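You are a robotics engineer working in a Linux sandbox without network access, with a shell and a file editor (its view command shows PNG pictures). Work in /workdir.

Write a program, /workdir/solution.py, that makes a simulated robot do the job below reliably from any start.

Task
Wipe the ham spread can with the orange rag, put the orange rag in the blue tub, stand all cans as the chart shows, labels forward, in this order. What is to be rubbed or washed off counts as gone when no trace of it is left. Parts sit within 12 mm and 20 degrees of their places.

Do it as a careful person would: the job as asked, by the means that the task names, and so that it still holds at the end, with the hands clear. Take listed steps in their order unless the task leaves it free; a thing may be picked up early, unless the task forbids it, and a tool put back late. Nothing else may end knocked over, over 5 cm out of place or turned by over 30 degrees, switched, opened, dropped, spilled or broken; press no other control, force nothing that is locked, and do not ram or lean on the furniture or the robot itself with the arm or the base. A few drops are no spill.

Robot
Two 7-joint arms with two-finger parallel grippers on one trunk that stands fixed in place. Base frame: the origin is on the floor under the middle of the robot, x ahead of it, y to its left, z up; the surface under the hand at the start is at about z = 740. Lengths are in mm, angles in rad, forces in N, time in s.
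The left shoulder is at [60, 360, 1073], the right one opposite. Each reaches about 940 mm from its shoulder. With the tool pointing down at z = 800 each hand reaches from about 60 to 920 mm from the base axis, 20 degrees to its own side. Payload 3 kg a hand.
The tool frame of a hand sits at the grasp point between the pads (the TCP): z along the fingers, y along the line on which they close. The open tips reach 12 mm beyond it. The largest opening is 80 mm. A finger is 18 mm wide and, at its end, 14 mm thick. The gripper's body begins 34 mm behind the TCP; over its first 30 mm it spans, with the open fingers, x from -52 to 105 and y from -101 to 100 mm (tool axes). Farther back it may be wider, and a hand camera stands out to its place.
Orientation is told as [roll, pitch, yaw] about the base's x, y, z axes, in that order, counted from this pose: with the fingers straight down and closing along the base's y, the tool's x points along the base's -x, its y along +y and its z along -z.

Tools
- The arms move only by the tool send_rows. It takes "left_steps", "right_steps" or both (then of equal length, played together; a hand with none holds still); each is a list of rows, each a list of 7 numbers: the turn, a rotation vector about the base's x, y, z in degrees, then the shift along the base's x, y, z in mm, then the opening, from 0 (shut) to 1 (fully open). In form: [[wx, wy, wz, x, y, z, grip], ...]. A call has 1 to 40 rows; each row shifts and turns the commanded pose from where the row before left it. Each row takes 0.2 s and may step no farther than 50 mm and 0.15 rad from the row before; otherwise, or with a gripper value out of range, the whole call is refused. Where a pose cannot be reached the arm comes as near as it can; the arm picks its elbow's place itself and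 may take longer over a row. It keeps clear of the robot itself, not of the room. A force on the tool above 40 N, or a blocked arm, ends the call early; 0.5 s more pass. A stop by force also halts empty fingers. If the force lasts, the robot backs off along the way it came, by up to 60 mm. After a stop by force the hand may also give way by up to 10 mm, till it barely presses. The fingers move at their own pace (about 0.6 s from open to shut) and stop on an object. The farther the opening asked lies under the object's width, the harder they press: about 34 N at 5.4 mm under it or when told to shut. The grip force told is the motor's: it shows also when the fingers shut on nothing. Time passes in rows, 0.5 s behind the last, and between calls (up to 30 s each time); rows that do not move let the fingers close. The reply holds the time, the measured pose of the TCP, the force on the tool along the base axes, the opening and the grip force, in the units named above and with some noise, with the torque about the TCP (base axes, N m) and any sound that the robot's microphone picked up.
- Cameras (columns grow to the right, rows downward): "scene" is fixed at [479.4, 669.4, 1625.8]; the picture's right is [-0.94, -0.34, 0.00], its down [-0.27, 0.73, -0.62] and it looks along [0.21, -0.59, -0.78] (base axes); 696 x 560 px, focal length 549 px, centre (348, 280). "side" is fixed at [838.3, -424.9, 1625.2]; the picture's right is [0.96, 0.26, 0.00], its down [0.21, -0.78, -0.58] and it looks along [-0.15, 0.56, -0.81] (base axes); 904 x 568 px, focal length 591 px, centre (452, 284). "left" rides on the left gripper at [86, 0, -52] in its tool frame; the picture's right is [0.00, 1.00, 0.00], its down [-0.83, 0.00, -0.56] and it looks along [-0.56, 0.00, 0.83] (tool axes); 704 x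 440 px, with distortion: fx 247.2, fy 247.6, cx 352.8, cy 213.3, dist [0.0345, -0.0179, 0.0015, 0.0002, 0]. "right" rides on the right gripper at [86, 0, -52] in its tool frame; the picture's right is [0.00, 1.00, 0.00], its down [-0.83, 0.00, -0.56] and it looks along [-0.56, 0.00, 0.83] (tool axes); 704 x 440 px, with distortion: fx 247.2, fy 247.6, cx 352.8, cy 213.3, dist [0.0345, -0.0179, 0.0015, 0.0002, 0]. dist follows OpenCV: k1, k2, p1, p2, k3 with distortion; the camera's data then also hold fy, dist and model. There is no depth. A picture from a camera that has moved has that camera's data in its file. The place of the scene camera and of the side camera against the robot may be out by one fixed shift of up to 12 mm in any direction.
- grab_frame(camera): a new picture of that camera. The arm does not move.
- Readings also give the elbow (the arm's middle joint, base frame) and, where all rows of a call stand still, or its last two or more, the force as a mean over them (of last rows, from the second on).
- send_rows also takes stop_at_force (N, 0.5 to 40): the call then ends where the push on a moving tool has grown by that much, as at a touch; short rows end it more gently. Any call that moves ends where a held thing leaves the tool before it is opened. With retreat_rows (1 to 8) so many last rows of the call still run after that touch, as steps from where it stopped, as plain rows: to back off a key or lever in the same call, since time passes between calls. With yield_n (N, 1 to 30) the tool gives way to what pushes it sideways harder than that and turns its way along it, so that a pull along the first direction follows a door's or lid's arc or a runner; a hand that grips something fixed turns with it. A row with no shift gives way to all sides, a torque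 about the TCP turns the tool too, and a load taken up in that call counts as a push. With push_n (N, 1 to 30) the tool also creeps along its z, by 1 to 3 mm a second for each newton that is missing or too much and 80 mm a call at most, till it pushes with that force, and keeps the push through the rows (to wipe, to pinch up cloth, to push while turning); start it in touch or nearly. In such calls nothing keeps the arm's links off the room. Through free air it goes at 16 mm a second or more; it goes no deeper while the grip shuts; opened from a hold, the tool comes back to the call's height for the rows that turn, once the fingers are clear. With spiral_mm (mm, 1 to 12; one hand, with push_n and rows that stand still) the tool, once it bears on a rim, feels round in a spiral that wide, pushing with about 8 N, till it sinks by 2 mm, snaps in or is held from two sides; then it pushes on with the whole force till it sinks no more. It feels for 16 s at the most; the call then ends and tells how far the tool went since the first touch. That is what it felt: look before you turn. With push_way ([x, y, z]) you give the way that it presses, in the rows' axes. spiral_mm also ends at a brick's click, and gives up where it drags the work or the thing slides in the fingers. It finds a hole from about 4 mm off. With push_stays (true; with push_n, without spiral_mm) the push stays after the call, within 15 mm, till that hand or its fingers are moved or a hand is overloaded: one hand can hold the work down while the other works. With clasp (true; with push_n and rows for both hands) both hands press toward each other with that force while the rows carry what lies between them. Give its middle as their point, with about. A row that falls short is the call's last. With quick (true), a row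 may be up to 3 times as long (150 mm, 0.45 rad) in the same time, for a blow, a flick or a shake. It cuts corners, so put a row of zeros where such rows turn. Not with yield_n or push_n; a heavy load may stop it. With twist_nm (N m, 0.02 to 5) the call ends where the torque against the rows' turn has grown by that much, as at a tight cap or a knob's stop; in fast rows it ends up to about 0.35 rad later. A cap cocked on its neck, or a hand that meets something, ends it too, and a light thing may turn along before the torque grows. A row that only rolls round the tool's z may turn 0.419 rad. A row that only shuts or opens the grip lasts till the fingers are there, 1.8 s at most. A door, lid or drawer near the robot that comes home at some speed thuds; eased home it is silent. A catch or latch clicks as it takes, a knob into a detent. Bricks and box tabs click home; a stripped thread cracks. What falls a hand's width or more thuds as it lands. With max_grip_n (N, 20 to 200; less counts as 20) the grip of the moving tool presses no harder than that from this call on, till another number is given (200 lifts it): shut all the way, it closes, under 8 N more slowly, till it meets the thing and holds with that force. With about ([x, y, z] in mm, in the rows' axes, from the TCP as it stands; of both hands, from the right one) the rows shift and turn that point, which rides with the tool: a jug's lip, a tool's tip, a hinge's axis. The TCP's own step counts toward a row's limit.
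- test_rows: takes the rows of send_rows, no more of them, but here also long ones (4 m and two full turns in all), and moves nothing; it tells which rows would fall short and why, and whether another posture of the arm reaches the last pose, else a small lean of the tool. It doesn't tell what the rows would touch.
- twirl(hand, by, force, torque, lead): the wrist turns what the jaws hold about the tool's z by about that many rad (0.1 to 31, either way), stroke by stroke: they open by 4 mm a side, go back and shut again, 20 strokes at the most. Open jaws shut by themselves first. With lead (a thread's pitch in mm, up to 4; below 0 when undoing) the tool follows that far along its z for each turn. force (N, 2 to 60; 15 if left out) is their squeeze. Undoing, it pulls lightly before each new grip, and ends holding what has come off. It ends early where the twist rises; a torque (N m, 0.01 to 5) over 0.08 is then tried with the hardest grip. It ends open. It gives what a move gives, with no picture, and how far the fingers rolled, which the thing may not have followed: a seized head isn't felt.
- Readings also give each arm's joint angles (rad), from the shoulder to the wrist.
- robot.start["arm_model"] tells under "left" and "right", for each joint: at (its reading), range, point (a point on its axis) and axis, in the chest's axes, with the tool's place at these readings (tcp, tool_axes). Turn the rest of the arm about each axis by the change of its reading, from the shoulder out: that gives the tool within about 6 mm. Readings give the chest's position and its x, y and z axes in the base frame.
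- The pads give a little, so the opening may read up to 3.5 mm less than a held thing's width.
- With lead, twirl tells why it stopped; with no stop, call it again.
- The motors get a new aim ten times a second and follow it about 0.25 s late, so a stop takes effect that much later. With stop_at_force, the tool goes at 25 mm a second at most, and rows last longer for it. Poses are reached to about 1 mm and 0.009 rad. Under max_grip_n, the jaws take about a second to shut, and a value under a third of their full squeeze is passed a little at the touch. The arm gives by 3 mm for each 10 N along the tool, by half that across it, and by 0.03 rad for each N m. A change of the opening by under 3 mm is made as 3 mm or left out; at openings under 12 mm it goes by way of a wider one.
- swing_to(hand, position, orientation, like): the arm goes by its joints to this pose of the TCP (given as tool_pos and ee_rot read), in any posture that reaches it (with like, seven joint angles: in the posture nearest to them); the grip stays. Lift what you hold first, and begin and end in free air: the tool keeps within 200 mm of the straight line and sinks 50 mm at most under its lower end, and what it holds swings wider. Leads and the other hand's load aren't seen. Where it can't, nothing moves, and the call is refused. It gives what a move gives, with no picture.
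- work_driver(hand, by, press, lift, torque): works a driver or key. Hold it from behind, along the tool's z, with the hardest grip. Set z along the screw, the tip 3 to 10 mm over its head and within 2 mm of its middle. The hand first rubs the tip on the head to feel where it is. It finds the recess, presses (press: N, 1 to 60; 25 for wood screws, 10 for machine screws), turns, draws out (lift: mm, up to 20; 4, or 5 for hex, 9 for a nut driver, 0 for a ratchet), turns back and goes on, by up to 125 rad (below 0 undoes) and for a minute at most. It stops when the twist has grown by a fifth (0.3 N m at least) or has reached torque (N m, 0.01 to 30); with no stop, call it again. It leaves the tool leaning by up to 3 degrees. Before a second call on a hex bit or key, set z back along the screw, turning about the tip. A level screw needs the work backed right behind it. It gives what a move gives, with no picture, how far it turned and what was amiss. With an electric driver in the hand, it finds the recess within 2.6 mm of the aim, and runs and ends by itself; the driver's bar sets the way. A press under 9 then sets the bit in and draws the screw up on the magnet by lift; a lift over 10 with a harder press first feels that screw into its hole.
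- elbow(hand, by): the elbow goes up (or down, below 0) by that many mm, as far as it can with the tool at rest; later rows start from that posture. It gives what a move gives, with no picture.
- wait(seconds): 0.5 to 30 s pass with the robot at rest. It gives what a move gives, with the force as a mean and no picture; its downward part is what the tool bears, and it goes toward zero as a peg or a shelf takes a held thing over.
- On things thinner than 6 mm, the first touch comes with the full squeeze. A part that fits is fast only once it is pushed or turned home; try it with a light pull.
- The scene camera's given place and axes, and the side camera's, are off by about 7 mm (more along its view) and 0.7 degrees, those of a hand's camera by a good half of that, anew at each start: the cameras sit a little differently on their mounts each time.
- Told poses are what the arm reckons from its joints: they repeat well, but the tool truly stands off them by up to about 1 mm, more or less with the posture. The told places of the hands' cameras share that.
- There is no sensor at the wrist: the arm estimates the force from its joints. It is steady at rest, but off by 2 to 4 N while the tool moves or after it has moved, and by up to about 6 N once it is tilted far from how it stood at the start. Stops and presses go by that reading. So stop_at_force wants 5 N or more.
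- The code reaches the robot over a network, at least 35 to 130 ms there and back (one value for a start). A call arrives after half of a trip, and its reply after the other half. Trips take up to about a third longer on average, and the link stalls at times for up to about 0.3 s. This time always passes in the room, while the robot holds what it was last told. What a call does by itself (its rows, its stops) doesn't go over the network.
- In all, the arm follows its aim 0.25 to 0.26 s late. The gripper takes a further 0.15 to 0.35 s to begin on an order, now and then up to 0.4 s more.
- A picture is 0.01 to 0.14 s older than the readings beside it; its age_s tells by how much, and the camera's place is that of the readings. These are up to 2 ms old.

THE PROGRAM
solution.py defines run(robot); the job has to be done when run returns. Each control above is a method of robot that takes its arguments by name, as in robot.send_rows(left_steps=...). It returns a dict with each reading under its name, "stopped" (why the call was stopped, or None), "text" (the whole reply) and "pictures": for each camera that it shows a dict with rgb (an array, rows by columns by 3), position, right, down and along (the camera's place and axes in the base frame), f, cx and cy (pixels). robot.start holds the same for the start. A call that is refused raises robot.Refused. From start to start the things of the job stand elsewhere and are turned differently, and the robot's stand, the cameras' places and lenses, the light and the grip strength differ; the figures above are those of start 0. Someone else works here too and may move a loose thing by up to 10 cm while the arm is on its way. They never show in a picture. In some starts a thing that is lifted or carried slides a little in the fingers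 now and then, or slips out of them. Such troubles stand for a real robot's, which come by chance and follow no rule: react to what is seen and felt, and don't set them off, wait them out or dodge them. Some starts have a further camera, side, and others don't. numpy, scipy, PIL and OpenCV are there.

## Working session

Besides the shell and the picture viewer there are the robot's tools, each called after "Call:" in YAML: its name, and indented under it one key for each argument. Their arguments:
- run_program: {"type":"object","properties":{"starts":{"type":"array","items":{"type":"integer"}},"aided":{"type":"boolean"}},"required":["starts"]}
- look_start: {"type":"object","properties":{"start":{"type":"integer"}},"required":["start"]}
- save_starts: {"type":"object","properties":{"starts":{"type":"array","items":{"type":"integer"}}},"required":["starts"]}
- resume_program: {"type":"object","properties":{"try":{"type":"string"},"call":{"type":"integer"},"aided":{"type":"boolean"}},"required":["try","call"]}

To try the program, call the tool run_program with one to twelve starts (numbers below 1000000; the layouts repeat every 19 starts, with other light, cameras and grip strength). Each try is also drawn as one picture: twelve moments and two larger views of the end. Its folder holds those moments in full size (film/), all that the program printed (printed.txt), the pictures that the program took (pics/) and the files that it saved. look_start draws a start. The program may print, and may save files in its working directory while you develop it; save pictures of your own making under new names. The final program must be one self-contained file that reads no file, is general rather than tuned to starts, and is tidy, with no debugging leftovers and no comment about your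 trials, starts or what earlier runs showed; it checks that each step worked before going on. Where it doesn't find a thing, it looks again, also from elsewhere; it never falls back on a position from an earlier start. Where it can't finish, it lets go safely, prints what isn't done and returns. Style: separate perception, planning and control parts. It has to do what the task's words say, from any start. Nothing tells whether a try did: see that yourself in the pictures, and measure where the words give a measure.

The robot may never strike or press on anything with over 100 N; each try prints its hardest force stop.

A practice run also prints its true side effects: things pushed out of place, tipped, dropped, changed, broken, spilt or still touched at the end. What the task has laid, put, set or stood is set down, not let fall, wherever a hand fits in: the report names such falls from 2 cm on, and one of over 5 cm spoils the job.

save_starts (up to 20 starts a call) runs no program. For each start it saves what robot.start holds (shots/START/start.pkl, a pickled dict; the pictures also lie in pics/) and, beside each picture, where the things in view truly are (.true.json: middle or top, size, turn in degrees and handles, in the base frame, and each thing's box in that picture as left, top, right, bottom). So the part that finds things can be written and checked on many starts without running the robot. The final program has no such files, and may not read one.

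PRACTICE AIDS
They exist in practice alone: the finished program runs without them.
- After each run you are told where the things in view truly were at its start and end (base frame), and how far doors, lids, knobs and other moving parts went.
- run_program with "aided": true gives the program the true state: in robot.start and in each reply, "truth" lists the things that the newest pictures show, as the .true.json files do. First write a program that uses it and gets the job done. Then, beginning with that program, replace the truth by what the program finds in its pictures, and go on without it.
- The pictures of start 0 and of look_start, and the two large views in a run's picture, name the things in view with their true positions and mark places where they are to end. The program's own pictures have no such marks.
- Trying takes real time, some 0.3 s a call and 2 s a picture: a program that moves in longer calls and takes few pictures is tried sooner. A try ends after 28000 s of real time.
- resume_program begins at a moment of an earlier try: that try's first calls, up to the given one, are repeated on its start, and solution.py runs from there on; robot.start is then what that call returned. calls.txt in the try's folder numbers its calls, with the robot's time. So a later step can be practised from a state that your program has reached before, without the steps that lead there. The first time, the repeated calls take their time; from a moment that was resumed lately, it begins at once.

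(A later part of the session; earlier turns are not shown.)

```bash
cd /workdir && ls -la . src dev runs && cat src/00_head.py src/10_geometry.py && head -c 1500 src/15_labels.py && echo && cat src/20_camera.py
```

```text
.:
total 84
drwxr-xr-x  8 agent agent  4096 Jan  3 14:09 .
drwxr-xr-x 22 root  root   4096 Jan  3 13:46 ..
drwxr-xr-x  2 agent agent  4096 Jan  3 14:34 dev
drwxr-xr-x  2 agent agent  4096 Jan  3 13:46 pics
drwxr-xr-x 14 agent agent  4096 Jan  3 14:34 runs
drwxr-xr-x 22 agent agent  4096 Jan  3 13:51 shots
-rw-r--r--  1 agent agent 50948 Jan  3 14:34 solution.py
drwxr-xr-x  2 agent agent  4096 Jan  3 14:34 src
drwxr-xr-x  3 agent agent  4096 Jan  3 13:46 start0

dev:
total 27460
drwxr-xr-x 2 agent agent    4096 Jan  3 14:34 .
drwxr-xr-x 8 agent agent    4096 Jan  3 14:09 ..
-rw-r--r-- 1 agent agent    1981 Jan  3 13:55 base.py
-rw-r--r-- 1 agent agent    1787 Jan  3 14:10 labels.py
-rw-r--r-- 1 agent agent 9123968 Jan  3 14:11 labels_raw.npy
-rw-r--r-- 1 agent agent    1849 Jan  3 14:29 lib.py
-rw-r--r-- 1 agent agent 2872538 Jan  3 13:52 m0.png
-rw-r--r-- 1 agent agent 2993431 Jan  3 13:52 m1.png
-rw-r--r-- 1 agent agent 5867713 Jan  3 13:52 m2.png
-rw-r--r-- 1 agent agent 2687841 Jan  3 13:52 m3.png
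-rw-r--r-- 1 agent agent 2686045 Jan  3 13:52 m4.png
-rw-r--r-- 1 agent agent    1512 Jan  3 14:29 mkatlas.py
-rw-r--r-- 1 agent agent     602 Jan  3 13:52 mont.py
-rw-r--r-- 1 agent agent     383 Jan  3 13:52 mont2.py
-rw-r--r-- 1 agent agent     970 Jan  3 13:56 show.py
-rw-r--r-- 1 agent agent     867 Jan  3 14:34 tail.py
-rw-r--r-- 1 agent agent  680669 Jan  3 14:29 v.png
-rw-r--r-- 1 agent agent 1126196 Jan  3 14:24 v2.png
-rw-r--r-- 1 agent agent    1418 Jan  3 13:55 x1.py
-rw-r--r-- 1 agent agent    1887 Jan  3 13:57 x2.py
-rw-r--r-- 1 agent agent    1419 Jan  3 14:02 x3.py
-rw-r--r-- 1 agent agent    1395 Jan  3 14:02 x4.py
-rw-r--r-- 1 agent agent    1757 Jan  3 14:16 x5.py
-rw-r--r-- 1 agent agent     971 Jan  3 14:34 x6.py

runs:
total 56
drwxr-xr-x 14 agent agent 4096 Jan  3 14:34 .
drwxr-xr-x  8 agent agent 4096 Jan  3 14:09 ..
drwxr-xr-x  4 agent agent 4096 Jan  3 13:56 002_start0
drwxr-xr-x  4 agent agent 4096 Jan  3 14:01 003_start0
drwxr-xr-x  4 agent agent 4096 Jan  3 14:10 004_start0
drwxr-xr-x  4 agent agent 4096 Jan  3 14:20 005_start19
drwxr-xr-x  4 agent agent 4096 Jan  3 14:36 006_start1
drwxr-xr-x  4 agent agent 4096 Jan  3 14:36 006_start11
drwxr-xr-x  4 agent agent 4096 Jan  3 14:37 006_start14
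drwxr-xr-x  4 agent agent 4096 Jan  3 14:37 006_start16
drwxr-xr-x  4 agent agent 4096 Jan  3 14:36 006_start2
drwxr-xr-x  4 agent agent 4096 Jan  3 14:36 006_start3
drwxr-xr-x  4 agent agent 4096 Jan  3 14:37 006_start5
drwxr-xr-x  4 agent agent 4096 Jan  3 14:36 006_start9

src:
total 72
drwxr-xr-x 2 agent agent  4096 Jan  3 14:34 .
drwxr-xr-x 8 agent agent  4096 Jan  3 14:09 ..
-rw-r--r-- 1 agent agent   534 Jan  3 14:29 00_head.py
-rw-r--r-- 1 agent agent  1330 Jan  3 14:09 10_geometry.py
-rw-r--r-- 1 agent agent 10796 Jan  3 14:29 15_labels.py
-rw-r--r-- 1 agent agent  8441 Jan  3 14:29 20_camera.py
-rw-r--r-- 1 agent agent 11564 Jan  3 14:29 30_cans.py
-rw-r--r-- 1 agent agent  7866 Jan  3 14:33 35_stand.py
-rw-r--r-- 1 agent agent  3623 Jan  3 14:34 50_reach.py
-rw-r--r-- 1 agent agent  4956 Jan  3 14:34 70_control.py
"""Wipe the ham spread can, put the rag in the tub and stock the can stand as its chart shows.

Parts: geometry, perception, planning, control and the job itself.
Lengths are in mm and angles in degrees, in the robot's base frame, unless a name says otherwise.
"""
import base64
import copy
import itertools
from dataclasses import dataclass, field, replace

import cv2
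import numpy as np
from scipy import ndimage
from scipy.optimize import least_squares, linear_sum_assignment, minimize
from scipy.spatial.transform import Rotation


# ======================================================================================
# Geometry: sizes of the things and small helpers
# ======================================================================================

HANDS = ("left", "right")
SIDE = {"left": 1, "right": -1}
UP = np.array([0.0, 0.0, 1.0])
TOOL_DOWN = np.diag([-1.0, 1.0, -1.0])

TABLE_Z = 740.0
TRAY_Z = TABLE_Z + 4.0
CAN_R, CAN_H = 27.0, 88.0


def wrap(angle):
    """The angle brought into -180..180."""
    return (angle + 180.0) % 360.0 - 180.0


def unit(v):
    return v / np.linalg.norm(v, axis=-1, keepdims=True)


def level(heading):
    """Horizontal unit vector(s) of the given heading(s)."""
    a = np.radians(heading)
    return np.stack([np.cos(a), np.sin(a), np.zeros_like(a)], axis=-1)


def heading_of(v):
    return np.degrees(np.arctan2(v[..., 1], v[..., 0]))


def turn_z(angle):
    return Rotation.from_euler("z", angle, degrees=True).as_matrix()


def tool_axes(yaw, tilt):
    """Tool axes (columns) with a level closing line; the fingers lean by `tilt` toward `yaw`."""
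    return Rotation.from_euler("yz", np.stack(np.broadcast_arrays(-tilt, yaw), -1),
                               degrees=True).as_matrix() @ TOOL_DOWN


def box_corners(low, high):
    return np.array(list(itertools.product(*zip(low, high))), float)


# The products, and their labels unrolled one under the other (a JPEG; fronts in the middle).
KINDS = ("ham spread", "cream corn", "tomato paste", "herring", "coconut cream", "chicken loaf")
LABEL_SHEET = """
/9j/4AAQSkZJRgABAQAAAQABAAD/2wBDAAkGBwgHBgkIBwgKCgkLDRYPDQwMDRsUFRAWIB0iIiAdHx8kKDQsJCYxJx8fLT0tMTU3
Ojo6Iys/RD84QzQ5Ojf/2wBDAQoKCg0MDRoPDxo3JR8lNzc3Nzc3Nzc3Nzc3Nzc3Nzc3Nzc3Nzc3Nzc3Nzc3Nzc3Nzc3Nzc3Nzc3
Nzc3Nzc3Nzf/wAARCAD8AHgDASIAAhEBAxEB/8QAGwAAAQUBAQAAAAAAAAAAAAAABQACAwQGBwH/xABIEAACAQMDAQUDBgwEBQMF
AAABAgMABBEFEiExEyJBUWEGcYEUFSMykaEkJTNCUmJysbLB0eE0c5LwFjVDotJTdOJjgoOT8f/EABkBAAMBAQEAAAAAAAAAAAAA
AAECAwQABf/EACwRAAIBAgUCBAcBAQAAAAAAAAABAgMRBBIhMVETQRQiYaEFFTJCUpHwcbH/2gAMAwEAAhEDEQA/AMxDqTSzoBa9
pNKwR9nVgeMKPA0VNpqRXPzBdMY/yO+EkEeO/jvfdQPRv+caf4fhUX8QroNv7MafbQxKsuqFEIdVdiR48fU8c8ip1JRg9jfdmUex
vQSnzDciJu8+Fw270OOF9KB3t40EzJcWYjuM7ZVxtAHovgfWt7P7PWcLSxqdTRO8SRJheucjA/39lYb2mje59ob0xIeSGOeMDA65
99PSkpuzQjdynHfxlsLbAsvEQJz/AKv0qvNGwWQNpMnZKpkkOO8CCQTnHC8Hj0oHGdkisOdpzitDL7USSJIGtEPaBlYlz0O//wA/
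uqzhbZAKEzTQl5JtPKEYEx2YUA9MDwPrT/wgDMeny90Ziyvh+t+lTrvVJtTt5YuzijDHkmTnru/cMU9764EJSJIYn7ML2nahjx7/
AP8AozU2vQVoUZuF+tYzCLbvbvYOfMHwHTiisbahgE6XK0hUGXA47M5+qvgeDz6UNuNXkRDG8cTqymMmOTp9X09PvojH7XSAlvkU
e7wIc8ckj+I0Msn9oEvQhXWUA4tzmP8AI5Of9f6VNfVVfgQN2R5cdrht/ofBfSgu7GBUsZzGfDn+VUlTilsPZF8arJ1aNd7cSEOA
CvkB4H1qVNWcZ2xY7PiLMo48936VCQ+FLZOB48/1p4mQoVZuOg4NT6cX2GQWOsoR2bW7GM8uO17xfzDY4HpSoID68edKj0o8D3L2
jf8AN7D/AN1F/EK6kVKGFRNe7YwpbKfWwc8n1x4Vy3SB+NbHy+VR/wAQrrjocdLnkY4k6f8AdWbEP


# ======================================================================================
# Perception: pictures and the calibration of the hand cameras
# ======================================================================================

class View:
    """One picture of a hand camera. `mount` corrects the camera's told place (shift, rotation)."""

    def __init__(self, picture, hand, tool, gap, mount):
        self.hand, self.tool, self.gap, self.mount = hand, tool, gap, mount
        self.colours = np.asarray(picture["rgb"], np.float32)
        self.told_position = np.asarray(picture["position"], float)
        axes = np.stack([picture["right"], picture["down"], picture["along"]], 1)
        self.told_axes = Rotation.from_matrix(axes).as_matrix()
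        self.focal = np.array([picture["f"], picture.get("fy", picture["f"])])
        self.centre = np.array([picture["cx"], picture["cy"]])
        self.dist = np.asarray(picture.get("dist", np.zeros(5)), float)
        self.refresh()

    def place(self, mount):
        """The camera's position and axes for a given correction of its mount."""
        return (self.told_position + self.told_axes @ mount[:3],
                self.told_axes @ Rotation.from_rotvec(mount[3:]).as_matrix())

    def refresh(self):
        """Take over the present correction and blank out the hand's own fingers and body."""
        self.position, self.axes = self.place(self.mount)
        self.clear = np.full(self.colours.shape[:2], 255, np.uint8)
        self.clear[[0, 1, -2, -1], :] = self.clear[:, [0, 1, -2, -1]] = 0
        tcp, axes = self.tool
        inner = self.gap / 2
        for side in (-1, 1):
            pad = box_corners((-11, side * (inner - 1), -11), (11, side * (inner + 16), 14))
            knee = box_corners((-12, side * (inner + 4), -11), (12, side * (inner + 17), -10))
            root = box_corners((-14, side * (inner - 2), -46), (14, side * (inner + 29), -30))
            self.blank(tcp + pad @ axes.T)
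            self.blank(tcp + np.vstack([knee, root]) @ axes.T)
        self.blank(tcp + box_corners((-30, -95, -70), (24, 95, -42)) @ axes.T)

    def blank(self, corners):
        ahead = (corners - self.position) @ self.axes[:, 2] > 5
        if ahead.sum() > 2:
            pixels = np.clip(self.project(corners[ahead])[0], -4000, 4000)
            cv2.fillConvexPoly(self.clear, cv2.convexHull(pixels.astype(np.int32)), 0)

    def project(self, points):
        """Pixels of points, and whether each lies within the lens's field."""
        local = (points - self.position) @ self.axes
        depth = np.maximum(local[..., 2], 1e-3)
        x, y = local[..., 0] / depth, local[..., 1] / depth
        r2 = x * x + y * y
        inside = (local[..., 2] > 5) & (r2 < 3.6)
        r2 = np.minimum(r2, 3.6)
        k1, k2, p1, p2, k3 = self.dist
        gain = 1 + r2 * (k1 + r2 * (k2 + r2 * k3))
        xy = np.clip(x * y, -2, 2)
        u = x * gain + 2 * p1 * xy + p2 * (r2 + 2 * np.minimum(x * x, 3.6))
        v = y * gain + 2 * p2 * xy + p1 * (r2 + 2 * np.minimum(y * y, 3.6))
        return np.stack([u, v], -1) * self.focal + self.centre, inside

    def read(self, pixels):
        """Colours at pixels (any leading shape), and whether each is in clear view."""
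        shape = pixels.shape[:-1]
        grid = np.clip(pixels, -9, 9999).astype(np.float32).reshape(-1, shape[-1], 2)
        colours = cv2.remap(self.colours, grid, None, cv2.INTER_LINEAR).reshape(shape + (3,))
        return colours, cv2.remap(self.clear, grid, None, cv2.INTER_NEAREST).reshape(shape) > 0

    def sample(self, points):
        """Colours in the direction of points, and whether each is in clear view."""
        pixels, inside = self.project(points)
        colours, seen = self.read(pixels)
        return colours, seen & inside

    def without(self, solids):
        """This view with convex solids (each an array of corners) blanked out."""
        other = copy.copy(self)
        other.clear = self.clear.copy()
        for corners in solids:
            other.blank(corners)
        return other


class Plan:
    """A square raster over the table, as seen from above."""

    def __init__(self, x, y, step):
        self.origin, self.step = np.array([x[0], y[0]], float), step
        self.xy = np.stack(np.meshgrid(np.arange(*x, step), np.arange(*y, step), indexing="ij"), -1)

    @classmethod
    def around(cls, point, reach, step):
        return cls((point[0] - reach, point[0] + reach + step / 2),
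                   (point[1] - reach, point[1] + reach + step / 2), step)

    def points(self, z):
        return np.dstack([self.xy, np.full(self.xy.shape[:2], float(z))])

    def place(self, index):
        return self.origin + np.asarray(index, float) * self.step


def steepness(view, points):
    """Sine of the angle under which the camera looks down on points."""
    return unit(view.position - points)[..., 2]


def top_down_features(view, sift):
    """Features of the picture laid flat on the table: their rays (camera axes) and descriptors."""
    plan = Plan.around(view.position + 110 * unit(view.axes[:, 2] * [1, 1, 0]), 400, 1.0)
    points = plan.points(TABLE_Z)
    colours, seen = view.sample(points)
    seen = ndimage.binary_erosion(seen & (steepness(view, points) > 0.5), iterations=5)
    keys, marks = sift.detectAndCompute(colours.mean(-1).astype(np.uint8), seen.astype(np.uint8))
    if marks is None:
        return np.zeros((0, 3)), np.zeros((0, 128), np.float32)
    flat = np.array([[*plan.place(key.pt[::-1]), TABLE_Z] for key in keys])
    return unit((flat - view.position) @ view.axes), np.sqrt(marks / marks.sum(1, keepdims=True))


def ray_miss(from_a, ray_a, from_b, ray_b):
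    """By what angle (rad) pairs of rays miss each other, and where they come nearest."""
    normal = np.cross(ray_a, ray_b)
    size = np.linalg.norm(normal, axis=1) + 1e-9
    between = from_b - from_a
    far_a = np.sum(np.cross(between, ray_b) * normal, 1) / size ** 2
    far_b = np.sum(np.cross(between, ray_a) * normal, 1) / size ** 2
    miss = np.sum(between * normal, 1) / size / np.hypot(far_a, far_b)
    return miss, from_a + ray_a * far_a[:, None]


def calibrate(views, mounts):
    """Correct both cameras' mounts so that rays to the same feature meet. Returns how many do."""
    sift = cv2.SIFT_create(1500, contrastThreshold=0.012, edgeThreshold=7)
    features = [top_down_features(view, sift) for view in views]
    pairs, rays = [], []
    for (a, (rays_a, marks_a)), (b, (rays_b, marks_b)) in itertools.combinations(enumerate(features), 2):
        if min(len(rays_a), len(rays_b)) < 10:
            continue
        on_table = [v.position + (r @ v.axes.T) * ((TABLE_Z + 30 - v.position[2]) / (r @ v.axes[2]))[:, None]
                    for v, r in ((views[a], rays_a), (views[b], rays_b))]
        apart = np.hypot(*(on_table[0][:, None, k] - on_table[1][None, :, k] for k in (0, 1)))
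        unlike = np.where(apart < 120, 2.0001 - 2 * marks_a @ marks_b.T, 2.0)
        best = unlike.argmin(1)
        first, second = np.partition(unlike, 1, axis=1)[:, :2].T
        for i in np.flatnonzero((first < 0.6 * second) & (first < 0.2)
                                & (unlike.argmin(0)[best] == np.arange(len(best)))):
            pairs.append((a, b))
            rays.append((rays_a[i], rays_b[best[i]]))
    if len(pairs) < 50:
        return 0
    pairs, rays = np.array(pairs), np.array(rays)
    spread = np.tile([5.0, 5.0, 5.0, 0.01, 0.01, 0.01], 2)

    def misses(guess):
        both = dict(zip(HANDS, (guess * spread).reshape(2, 6)))
        positions, axes = map(np.array, zip(*(view.place(both[view.hand]) for view in views)))
        world = np.einsum("nkij,nkj->nki", axes[pairs], rays)
        return ray_miss(positions[pairs[:, 0]], world[:, 0], positions[pairs[:, 1]], world[:, 1])

    guess = np.concatenate([mounts[hand] for hand in HANDS]) / spread
    for tolerance in (0.03, 0.012, 0.005, 0.003):
        miss, meet = misses(guess)
        good = (np.abs(miss) < 3 * tolerance) & (np.abs(meet[:, 2] - TABLE_Z - 50) < 90)
        guess = least_squares(lambda g: np.append(misses(g)[0][good] / tolerance, 0.3 * g),
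                              guess, loss="soft_l1", f_scale=0.6).x
    for hand, mount in zip(HANDS, (guess * spread).reshape(2, 6)):
        mounts[hand][:] = mount
    for view in views:
        view.refresh()
    return int(np.sum(np.abs(misses(guess)[0]) < 0.004))
```

```bash
cd /workdir && cat src/30_cans.py src/35_stand.py
```

```text
# ======================================================================================
# Perception: cans
# ======================================================================================

@dataclass(eq=False)
class Can:
    """A can: its middle, its axes (columns: label front, sideways, toward the lid) and its kind."""
    centre: np.ndarray
    axes: np.ndarray = field(default_factory=lambda: np.eye(3))
    kind: int = -1
    match: float = 0.0

    @classmethod
    def standing(cls, foot, front=0.0, kind=-1):
        return cls(np.asarray(foot, float) + UP * CAN_H / 2, turn_z(front), kind)

    @property
    def name(self):
        return KINDS[self.kind] + " can"

    @property
    def foot(self):
        return self.centre - self.axes[:, 2] * CAN_H / 2

    @property
    def lid(self):
        return self.centre + self.axes[:, 2] * CAN_H / 2

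    @property
    def front(self):
        return float(heading_of(self.axes[:, 0]))

    @property
    def lean(self):
        return float(np.degrees(np.arccos(np.clip(self.axes[2, 2], -1, 1))))

    def world(self, local):
        return self.centre + local @ self.axes.T

    def outline(self, margin=1.0):
        ring = (CAN_R + margin) * level(np.arange(0.0, 360.0, 15.0))
        return self.world(np.vstack([ring + UP * (CAN_H / 2 + margin), ring - UP * CAN_H / 2]))

    def nudged(self, shift, turn):
        """The can shifted (mm) and turned about its middle (rotation vector, degrees)."""
        spin = cv2.Rodrigues(np.radians(np.asarray(turn, float)))[0]
        return replace(self, centre=self.centre + shift, axes=spin @ self.axes)


LABEL_R, LABEL_STEP = 25.9, 3.0
LABELS = cv2.imdecode(np.frombuffer(base64.b64decode(LABEL_SHEET), np.uint8), cv2.IMREAD_COLOR)
LABELS = LABELS[..., ::-1].reshape(len(KINDS), -1, 120, 3).astype(np.float32)
LABEL_ROWS = LABELS.shape[1]


def wall_grid(fineness):
    """Points of the label's raster on a can's wall, in the can's axes, and their normals."""
    angles = (np.arange(120 * fineness) + 0.5) * LABEL_STEP / fineness - 180
    heights = 42 - (np.arange(LABEL_ROWS * fineness) + 0.5) * 2 / fineness
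    normals = level(angles)
    return LABEL_R * normals[None] + heights[:, None, None] * UP, normals


WALL, WALL_NORMALS = wall_grid(2)
WALL_TRUST = np.interp(np.arange(LABEL_ROWS), [0, 1, LABEL_ROWS - 10, LABEL_ROWS - 1], [0.4, 1, 1, 0.15])


def tint(colours):
    """Colour without brightness: the shares of red, green and blue."""
    return colours / (colours.sum(-1, keepdims=True) + 15)


def pattern(colours, weight):
    """The print on an unrolled label, with the shading taken out."""
    def spread(values):
        return ndimage.uniform_filter(values, (15, 17, 1), mode=("constant", "wrap", "constant"))
    tone = np.log(colours + 25)
    return tone - spread(tone * weight[..., None]) / (spread(weight[..., None]) + 1e-6)


LABEL_PATTERNS = np.array([pattern(label, np.ones(label.shape[:2], np.float32)) for label in LABELS])


def unroll(can, view):
    """The can's wall as the view shows it, on the label's raster, with a weight for each spot."""
    eye = (view.position - can.centre) @ can.axes
    facing = (WALL_NORMALS @ eye - LABEL_R) / np.linalg.norm(eye - LABEL_R * WALL_NORMALS, axis=1)
    shown = facing > 0.2
    colours, weight = np.zeros(WALL.shape, np.float32), np.zeros(WALL.shape[:2], np.float32)
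    if shown.any():
        colours[:, shown], seen = view.sample(can.world(WALL[:, shown]))
        weight[:, shown] = seen * np.minimum(facing[shown] - 0.2, 0.35) / 0.35
    size = (120, LABEL_ROWS)
    weight = weight.reshape(LABEL_ROWS, 2, 120, 2).min((1, 3)) * WALL_TRUST[:, None]
    near = min(1.0, 170.0 / np.linalg.norm(eye)) ** 2
    return cv2.resize(colours, size, interpolation=cv2.INTER_AREA), (weight * near).astype(np.float32)


def label_scores(can, views):
    """How well each kind fits (rows) when turned by each step (columns), and how much was seen."""
    def sweep(seen, known):
        both = np.conj(np.fft.rfft(known, axis=2)) * np.fft.rfft(seen, axis=1)
        return np.fft.irfft(both.sum((1, 3)), 120, axis=1)

    cross, known_power, tint_miss = np.zeros((3, len(KINDS), 120))
    seen_power = amount = 1e-6
    known_tints = ndimage.uniform_filter(tint(LABELS), (1, 5, 5, 1))
    for view in views:
        colours, weight = unroll(can, view)
        if weight.sum() < 10:
            continue
        seen, w = pattern(colours, weight), np.repeat(weight[..., None], 3, -1)
        cross += sweep(seen * w, LABEL_PATTERNS)
        known_power += sweep(w, LABEL_PATTERNS ** 2)
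        seen_power += np.sum(w * seen ** 2)
        tints = ndimage.uniform_filter(tint(colours), (5, 5, 1))
        tint_miss += np.sum(w * tints ** 2) - 2 * sweep(w * tints, known_tints) + sweep(w, known_tints ** 2)
        amount += weight.sum()
    likeness = cross / np.sqrt(seen_power * np.abs(known_power) + 1e-6)
    return likeness - 2.5 * np.maximum(np.sqrt(np.abs(tint_miss) / amount) - 0.1, 0), amount


def read_label(can, views, kinds=None):
    """The can with its kind and its turn about its own axis set as the pictures show them."""
    scores, amount = label_scores(can, views)
    if kinds is not None:
        scores[[k for k in range(len(KINDS)) if k not in kinds]] = -1
    kind, step = np.unravel_index(scores.argmax(), scores.shape)
    return replace(can, axes=can.axes @ turn_z(step * LABEL_STEP), kind=int(kind),
                   match=float(scores.max() * min(1.0, amount / 120)))


def label_likeness(can, view):
    """Correlation of the wall in one view with the can's label, and the amount of wall seen."""
    colours, weight = unroll(can, view)
    if weight.sum() < 10:
        return 0.0, 0.0
    seen, known, w = pattern(colours, weight), pattern(LABELS[can.kind], weight), weight[..., None]
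    power = np.sqrt(np.sum(w * seen ** 2) * np.sum(w * known ** 2)) + 1e-6
    return float(np.sum(w * seen * known) / power), float(weight.sum())


def outline_contrast(can, view):
    """Mean contrast (0..1) across the can's outline in the view, and the share of it that is seen."""
    eye = (view.position - can.centre) @ can.axes
    toward, apart = heading_of(eye), np.hypot(eye[0], eye[1])
    edge = np.degrees(np.arccos(min(1.0, CAN_R / apart)))
    end = UP * (CAN_H / 2 - 0.6)
    rim = CAN_R - 0.3
    top_hidden = edge if eye[2] > end[2] else 180 - edge
    top_middle = toward + (180 if eye[2] > end[2] else 0)
    curves = [rim * level(top_middle + np.linspace(-1, 1, 41) * (180 - top_hidden)) + end]
    if edge > 35:
        for side in (-1, 1):
            curves.append(LABEL_R * level(toward + side * edge) + np.linspace(-30, 38, 13)[:, None] * UP)
    pixels, inside = view.project(can.world(np.vstack(curves)))
    starts = np.cumsum([len(curve) for curve in curves])[:-1]
    along = np.vstack([np.gradient(part, axis=0) for part in np.split(pixels, starts)])
    across = unit(along + 1e-9)[:, ::-1] * [1.2, -1.2]
    colours, seen = view.read(np.stack([pixels + across, pixels - across]))
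    seen = seen.all(0) & inside
    jump = np.linalg.norm(colours[0] - colours[1], axis=-1) / (colours.mean((0, 2)) + 30)
    return float(np.sum(seen * jump / (jump + 0.35)) / (seen.sum() + 5)), float(seen.mean())


def clear_of(can, others, views):
    """The views with those other cans blanked out that stand before this one."""
    def before(other, view):
        return (np.linalg.norm((other.centre - view.position)[:2])
                < np.linalg.norm((can.centre - view.position)[:2]) + (other.lid[2] > can.lid[2] + 10) * 20)
    others = [other for other in others if np.linalg.norm(other.centre - can.centre) > 25]
    return [view.without([other.outline() for other in others if before(other, view)]) for view in views]


def best_views(can, views, count):
    """The views that show most of the can's wall."""
    amounts = np.array([unroll(can, view)[1].sum() for view in views])
    return [views[i] for i in np.argsort(-amounts)[:count] if amounts[i] > 0.2 * amounts.max()]


def fit_can(can, views, freedoms):
    """The can moved so that its label and outline fit the views best.

    Each freedom is a shift and a turn (six numbers) about as large as the doubt in that direction.
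    """
    freedoms = np.array(freedoms, float)

    def moved(amounts):
        change = amounts @ freedoms
        return can.nudged(change[:3], change[3:])

    label_weights = np.array([min(1.0, unroll(can, view)[1].sum() / 500) for view in views])
    edge_weights = np.array([outline_contrast(can, view)[1] * min(1.0, 170 / np.linalg.norm(
        view.position - can.lid)) for view in views])

    def cost(amounts):
        trial = moved(amounts)
        return 0.004 * amounts @ amounts - sum(
            (a * label_likeness(trial, view)[0] if a > 0.03 else 0) + b * outline_contrast(trial, view)[0]
            for view, a, b in zip(views, label_weights, edge_weights))

    simplex = np.vstack([np.zeros(len(freedoms)), np.eye(len(freedoms)) * 0.6])
    found = moved(minimize(cost, simplex[0], method="Nelder-Mead",
                           options=dict(initial_simplex=simplex, xatol=0.04, fatol=0.002, maxfev=220)).x)
    likeness, amounts = np.array([label_likeness(found, view) for view in views]).T
    return replace(found, match=float(likeness @ amounts / max(amounts.sum(), 120)))


STANDING = [(2.5, 0, 0, 0, 0, 0), (0, 2.5, 0, 0, 0, 0), (0, 0, 0, 0, 0, 5)]


def ring_map(views, plan, z):
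    """How much each spot of the plan looks like the middle of a lid at height z."""
    reach = int(30 / plan.step)
    di, dj = np.mgrid[-reach:reach + 1, -reach:reach + 1] * plan.step
    radius, angle = np.hypot(di, dj), np.arctan2(di, dj)
    ring = np.exp(-((radius - 25.5) / 2.5) ** 2) + 0.3 * np.exp(-((radius - 20) / 2.5) ** 2)
    ring /= ring.sum()
    points = plan.points(z)
    total, weights = np.zeros((2,) + points.shape[:2], np.float32)
    for view in views:
        colours, seen = view.sample(points)
        colours = cv2.GaussianBlur(np.log(colours + 25), (0, 0), 0.7)
        gj, gi = (cv2.Sobel(colours, -1, *order) / 8 for order in ((1, 0), (0, 1)))
        power = ((gi ** 2 + gj ** 2).sum(-1) + 0.004) / (seen + 1e-9)
        score = (cv2.filter2D((gj ** 2 - gi ** 2).sum(-1) / power, -1, ring * np.cos(2 * angle))
                 + cv2.filter2D(2 * (gi * gj).sum(-1) / power, -1, ring * np.sin(2 * angle)))
        shown = cv2.filter2D(seen.astype(np.float32), -1, ring)
        away = np.linalg.norm(view.position - points, axis=-1)
        weight = (np.clip(steepness(view, points) - 0.3, 0, 0.4) * np.clip(4 * shown - 2.6, 0, 1)
                  * np.minimum(1, 250 / away) ** 2)
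        total += weight * score
        weights += weight
    return total / (weights + 0.04)


def lid_spots(views, plan, z, least=0.2):
    """Feet of the cans whose lids show at about height z, the clearest first."""
    score = ring_map(views, plan, z)
    peaks = np.argwhere((score == ndimage.maximum_filter(score, int(60 / plan.step))) & (score > least))
    peaks = sorted(peaks, key=lambda peak: -score[tuple(peak)])
    return [np.append(plan.place(peak), z - CAN_H) for peak in peaks]


def study_can(can, others, views, kinds=None):
    """Kind, place and turn of a standing can whose place is known to a few millimetres."""
    near = sorted(views, key=lambda view: np.linalg.norm(view.position - can.centre))[:8]
    views = best_views(can, clear_of(can, others, near), 3)
    if not views:
        return replace(can, match=0.0)
    return fit_can(read_label(can, views, kinds), views, STANDING)


# ======================================================================================
# Perception: stand, chart and tub
# ======================================================================================

ROWS, COLUMNS = 3, 4
CELLS = list(itertools.product(range(ROWS), range(COLUMNS)))      # low step first, from the left
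ROW_PITCH, COLUMN_PITCH, STEP_RISE = 64.0, 79.3, 22.0
CELL_HALF = np.array([31.0, 36.0])
LIP_H, DIVIDER_H, BACK_H = 7.5, 4.0, 25.0
TUB_HALF, TUB_TOP, TUB_FLOOR = np.array([50.0, 75.0]), TABLE_Z + 40.0, TABLE_Z + 4.0
WORK_AREA = ((380, 1080), (-780, 780))


@dataclass(frozen=True, eq=False)
class Frame:
    """A place on the table: local x points away from the robot, y to its left; z stays as it is."""
    origin: np.ndarray
    heading: float

    def world(self, local):
        return np.asarray(local, float) @ turn_z(self.heading).T + np.append(self.origin, 0)

    def local(self, points):
        return (points - np.append(self.origin, 0)) @ turn_z(self.heading)


def cell_middle(cell):
    """Middle of a cell's floor in the stand's frame."""
    row, column = cell
    return np.array([(row - 1) * ROW_PITCH, (1.5 - column) * COLUMN_PITCH, TABLE_Z + (row + 1) * STEP_RISE])


def mosaic(views, plan, z, feature, least_steep=0.5):
    """Mean of a colour feature over all views on the plane at height z, and the weight behind it."""
    points = plan.points(z)
    total, weights = np.zeros((2,) + points.shape[:2], np.float32)
    for view in views:
        colours, seen = view.sample(points)
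        weight = seen * np.clip(steepness(view, points) - least_steep, 0, 1) ** 2
        total += weight * feature(colours)
        weights += weight
    return total / (weights + 1e-6), weights


def best_frame(plan, maps, stencil, reach, headings):
    """The frame in which the stencils (one a map, as functions of local x and y) score highest."""
    offsets = Plan.around((0, 0), plan.step * (reach // plan.step), plan.step).points(0)
    best = (-np.inf, None)
    for heading in headings:
        x, y, _ = np.moveaxis(offsets @ turn_z(heading), -1, 0)
        score = sum(cv2.filter2D(values, -1, weights.astype(np.float32), borderType=cv2.BORDER_CONSTANT)
                    for values, weights in zip(maps, stencil(x, y)))
        index = np.unravel_index(score.argmax(), score.shape)
        if score[index] > best[0]:
            best = (float(score[index]), Frame(plan.place(index), float(heading)))
    return best


def contrast_stencil(inside, outside):
    return inside / inside.sum() - outside / outside.sum()


def brownness(colours):
    return np.clip((colours[..., 0] - colours[..., 2]) / (colours.sum(-1) + 15), 0, 0.25)


def find_stand(views):
    """The stand, by its brown floors between grey rails, or None."""
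    def stencil(x, y):
        across = np.abs(wrap(y / COLUMN_PITCH * 360)) / 360 * COLUMN_PITCH
        for row in range(ROWS):
            along = np.abs(x - (row - 1) * ROW_PITCH)
            within = (np.abs(y) < 2 * COLUMN_PITCH + 4) & (along < CELL_HALF[0] + 3)
            rails = within & ((across < 3.5) | (along > CELL_HALF[0] - 1))
            yield contrast_stencil(within & (across > 8) & (along < CELL_HALF[0] - 6), rails) / ROWS

    plan = Plan(*WORK_AREA, 2.5)
    maps = [mosaic(views, plan, cell_middle((row, 0))[2] + 3, brownness)[0] for row in range(ROWS)]
    score, stand = best_frame(plan, maps, stencil, 200, np.arange(-42, 43, 2.0))
    return fit_stand(stand, views) if score > 0.015 else None


def floor_edges(eye):
    """Pairs of points just inside and outside the edges of each floor as seen from eye (stand frame)."""
    pairs = []
    spread = np.linspace(-0.6, 0.6, 5)
    for cell in CELLS:
        middle = cell_middle(cell)
        far_wall = BACK_H if cell[0] == ROWS - 1 else STEP_RISE + LIP_H
        for axis, side, wall in ((0, -1, LIP_H), (0, 1, far_wall), (1, -1, DIVIDER_H), (1, 1, DIVIDER_H)):
            edge = middle[axis] + side * CELL_HALF[axis]
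            hidden = max(0.0, side * (eye[axis] - edge)) * wall / (eye[2] - middle[2] - wall)
            if hidden < 12:
                points = np.tile(middle, (2, len(spread), 1))
                points[..., 1 - axis] += spread * CELL_HALF[1 - axis]
                points[..., axis] = edge - side * (hidden + np.array([[1.2], [-1.2]]))
                pairs.append(points)
    return np.concatenate(pairs, axis=1)


def fit_stand(stand, views):
    """The stand's frame moved so that the floors' edges lie where the views show them."""
    middle = stand.world(cell_middle((1, 1.5)))
    views = [view for view in views if steepness(view, middle) > 0.55]
    edges = [floor_edges(stand.local(view.position)) for view in views]

    def moved(change):
        return Frame(stand.origin + change[:2], stand.heading + change[2] / 2)

    def cost(change):
        total = 0.0
        for view, pairs in zip(views, edges):
            colours, seen = view.sample(moved(change).world(pairs))
            total -= np.sum(np.clip(np.subtract(*brownness(colours)), 0, 0.12) * seen.all(0))
        return total

    change = min((np.array(start) for start in itertools.product((-2.0, 0.0, 2.0), repeat=3)), key=cost)
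    simplex = change + np.vstack([np.zeros(3), np.eye(3)])
    return moved(minimize(cost, change, method="Nelder-Mead",
                          options=dict(initial_simplex=simplex, xatol=0.05, fatol=0.01)).x)


CHART_FOOT, CHART_LEAN = np.array([200.0, 0.0, TABLE_Z + 105.0]), 30.0      # stand frame
CHART_PICTURE, CHART_PITCH = np.array([64.0, 46.0]), np.array([88.0, 87.0])


def read_chart(view, stand):
    """The kind that the chart shows for each cell, or None if a picture can't be made out."""
    step = 2.0
    up, left = np.meshgrid(np.arange(400, -80, -step), np.arange(340, -340, -step), indexing="ij")
    lean = np.radians(CHART_LEAN)
    colours, seen = view.sample(stand.world(CHART_FOOT + np.dstack([up * np.sin(lean), left, up * np.cos(lean)])))
    colours[~seen] = 0
    best = (-np.inf, None)
    for scale in (0.8, 0.9, 1.0, 1.1, 1.22):
        height, width = np.round(CHART_PICTURE * scale / step).astype(int)
        fronts = [cv2.resize(label[:, 38:82], (width, height), interpolation=cv2.INTER_AREA) for label in LABELS]
        tints = cv2.blur(tint(colours), (width, height), anchor=(0, 0))[:1 - height, :1 - width]
        fits = np.array([cv2.matchTemplate(colours, front, cv2.TM_CCOEFF_NORMED)
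                         - 2 * np.linalg.norm(tints - tint(front).mean((0, 1)), axis=-1) for front in fronts])
        fits = ndimage.maximum_filter(fits, (1, 13, 13))
        places = np.round((np.array(CELLS) * [-1, 1] + [ROWS - 1, 0]) * CHART_PITCH * scale / step).astype(int)
        room = fits.shape[1:] - places.max(0)
        at_cells = np.array([fits[:, i:i + room[0], j:j + room[1]] for i, j in places])
        score = at_cells.max(1).mean(0)
        i, j = np.unravel_index(score.argmax(), score.shape)
        if score[i, j] > best[0]:
            best = (score[i, j], at_cells[:, :, i, j])
    second, first = np.sort(best[1], axis=1)[:, -2:].T
    if first.min() < 0.25 or (first - second).min() < 0.06:
        return None
    return dict(zip(CELLS, best[1].argmax(1).tolist()))


def tub_blue(colours):
    red, green, blue = np.moveaxis(tint(colours), -1, 0)
    return ((blue - red > 0.08) & (green - red > 0.09) & (blue > green - 0.02)).astype(np.float32)


def find_tub(views, plan):
    """The tub, by the outline of its blue rim, or None."""
    def stencil(x, y):
        beyond = np.maximum(np.abs(x) - TUB_HALF[0], np.abs(y) - TUB_HALF[1])
        yield contrast_stencil((beyond < 0) & (beyond > -9), (beyond > 0) & (beyond < 9))

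    blue = mosaic(views, plan, TUB_TOP, tub_blue)[0]
    score, tub = best_frame(plan, [blue ** 3], stencil, 104, np.arange(-90, 90, 3.0))
    return tub if score > 0.3 else None
```

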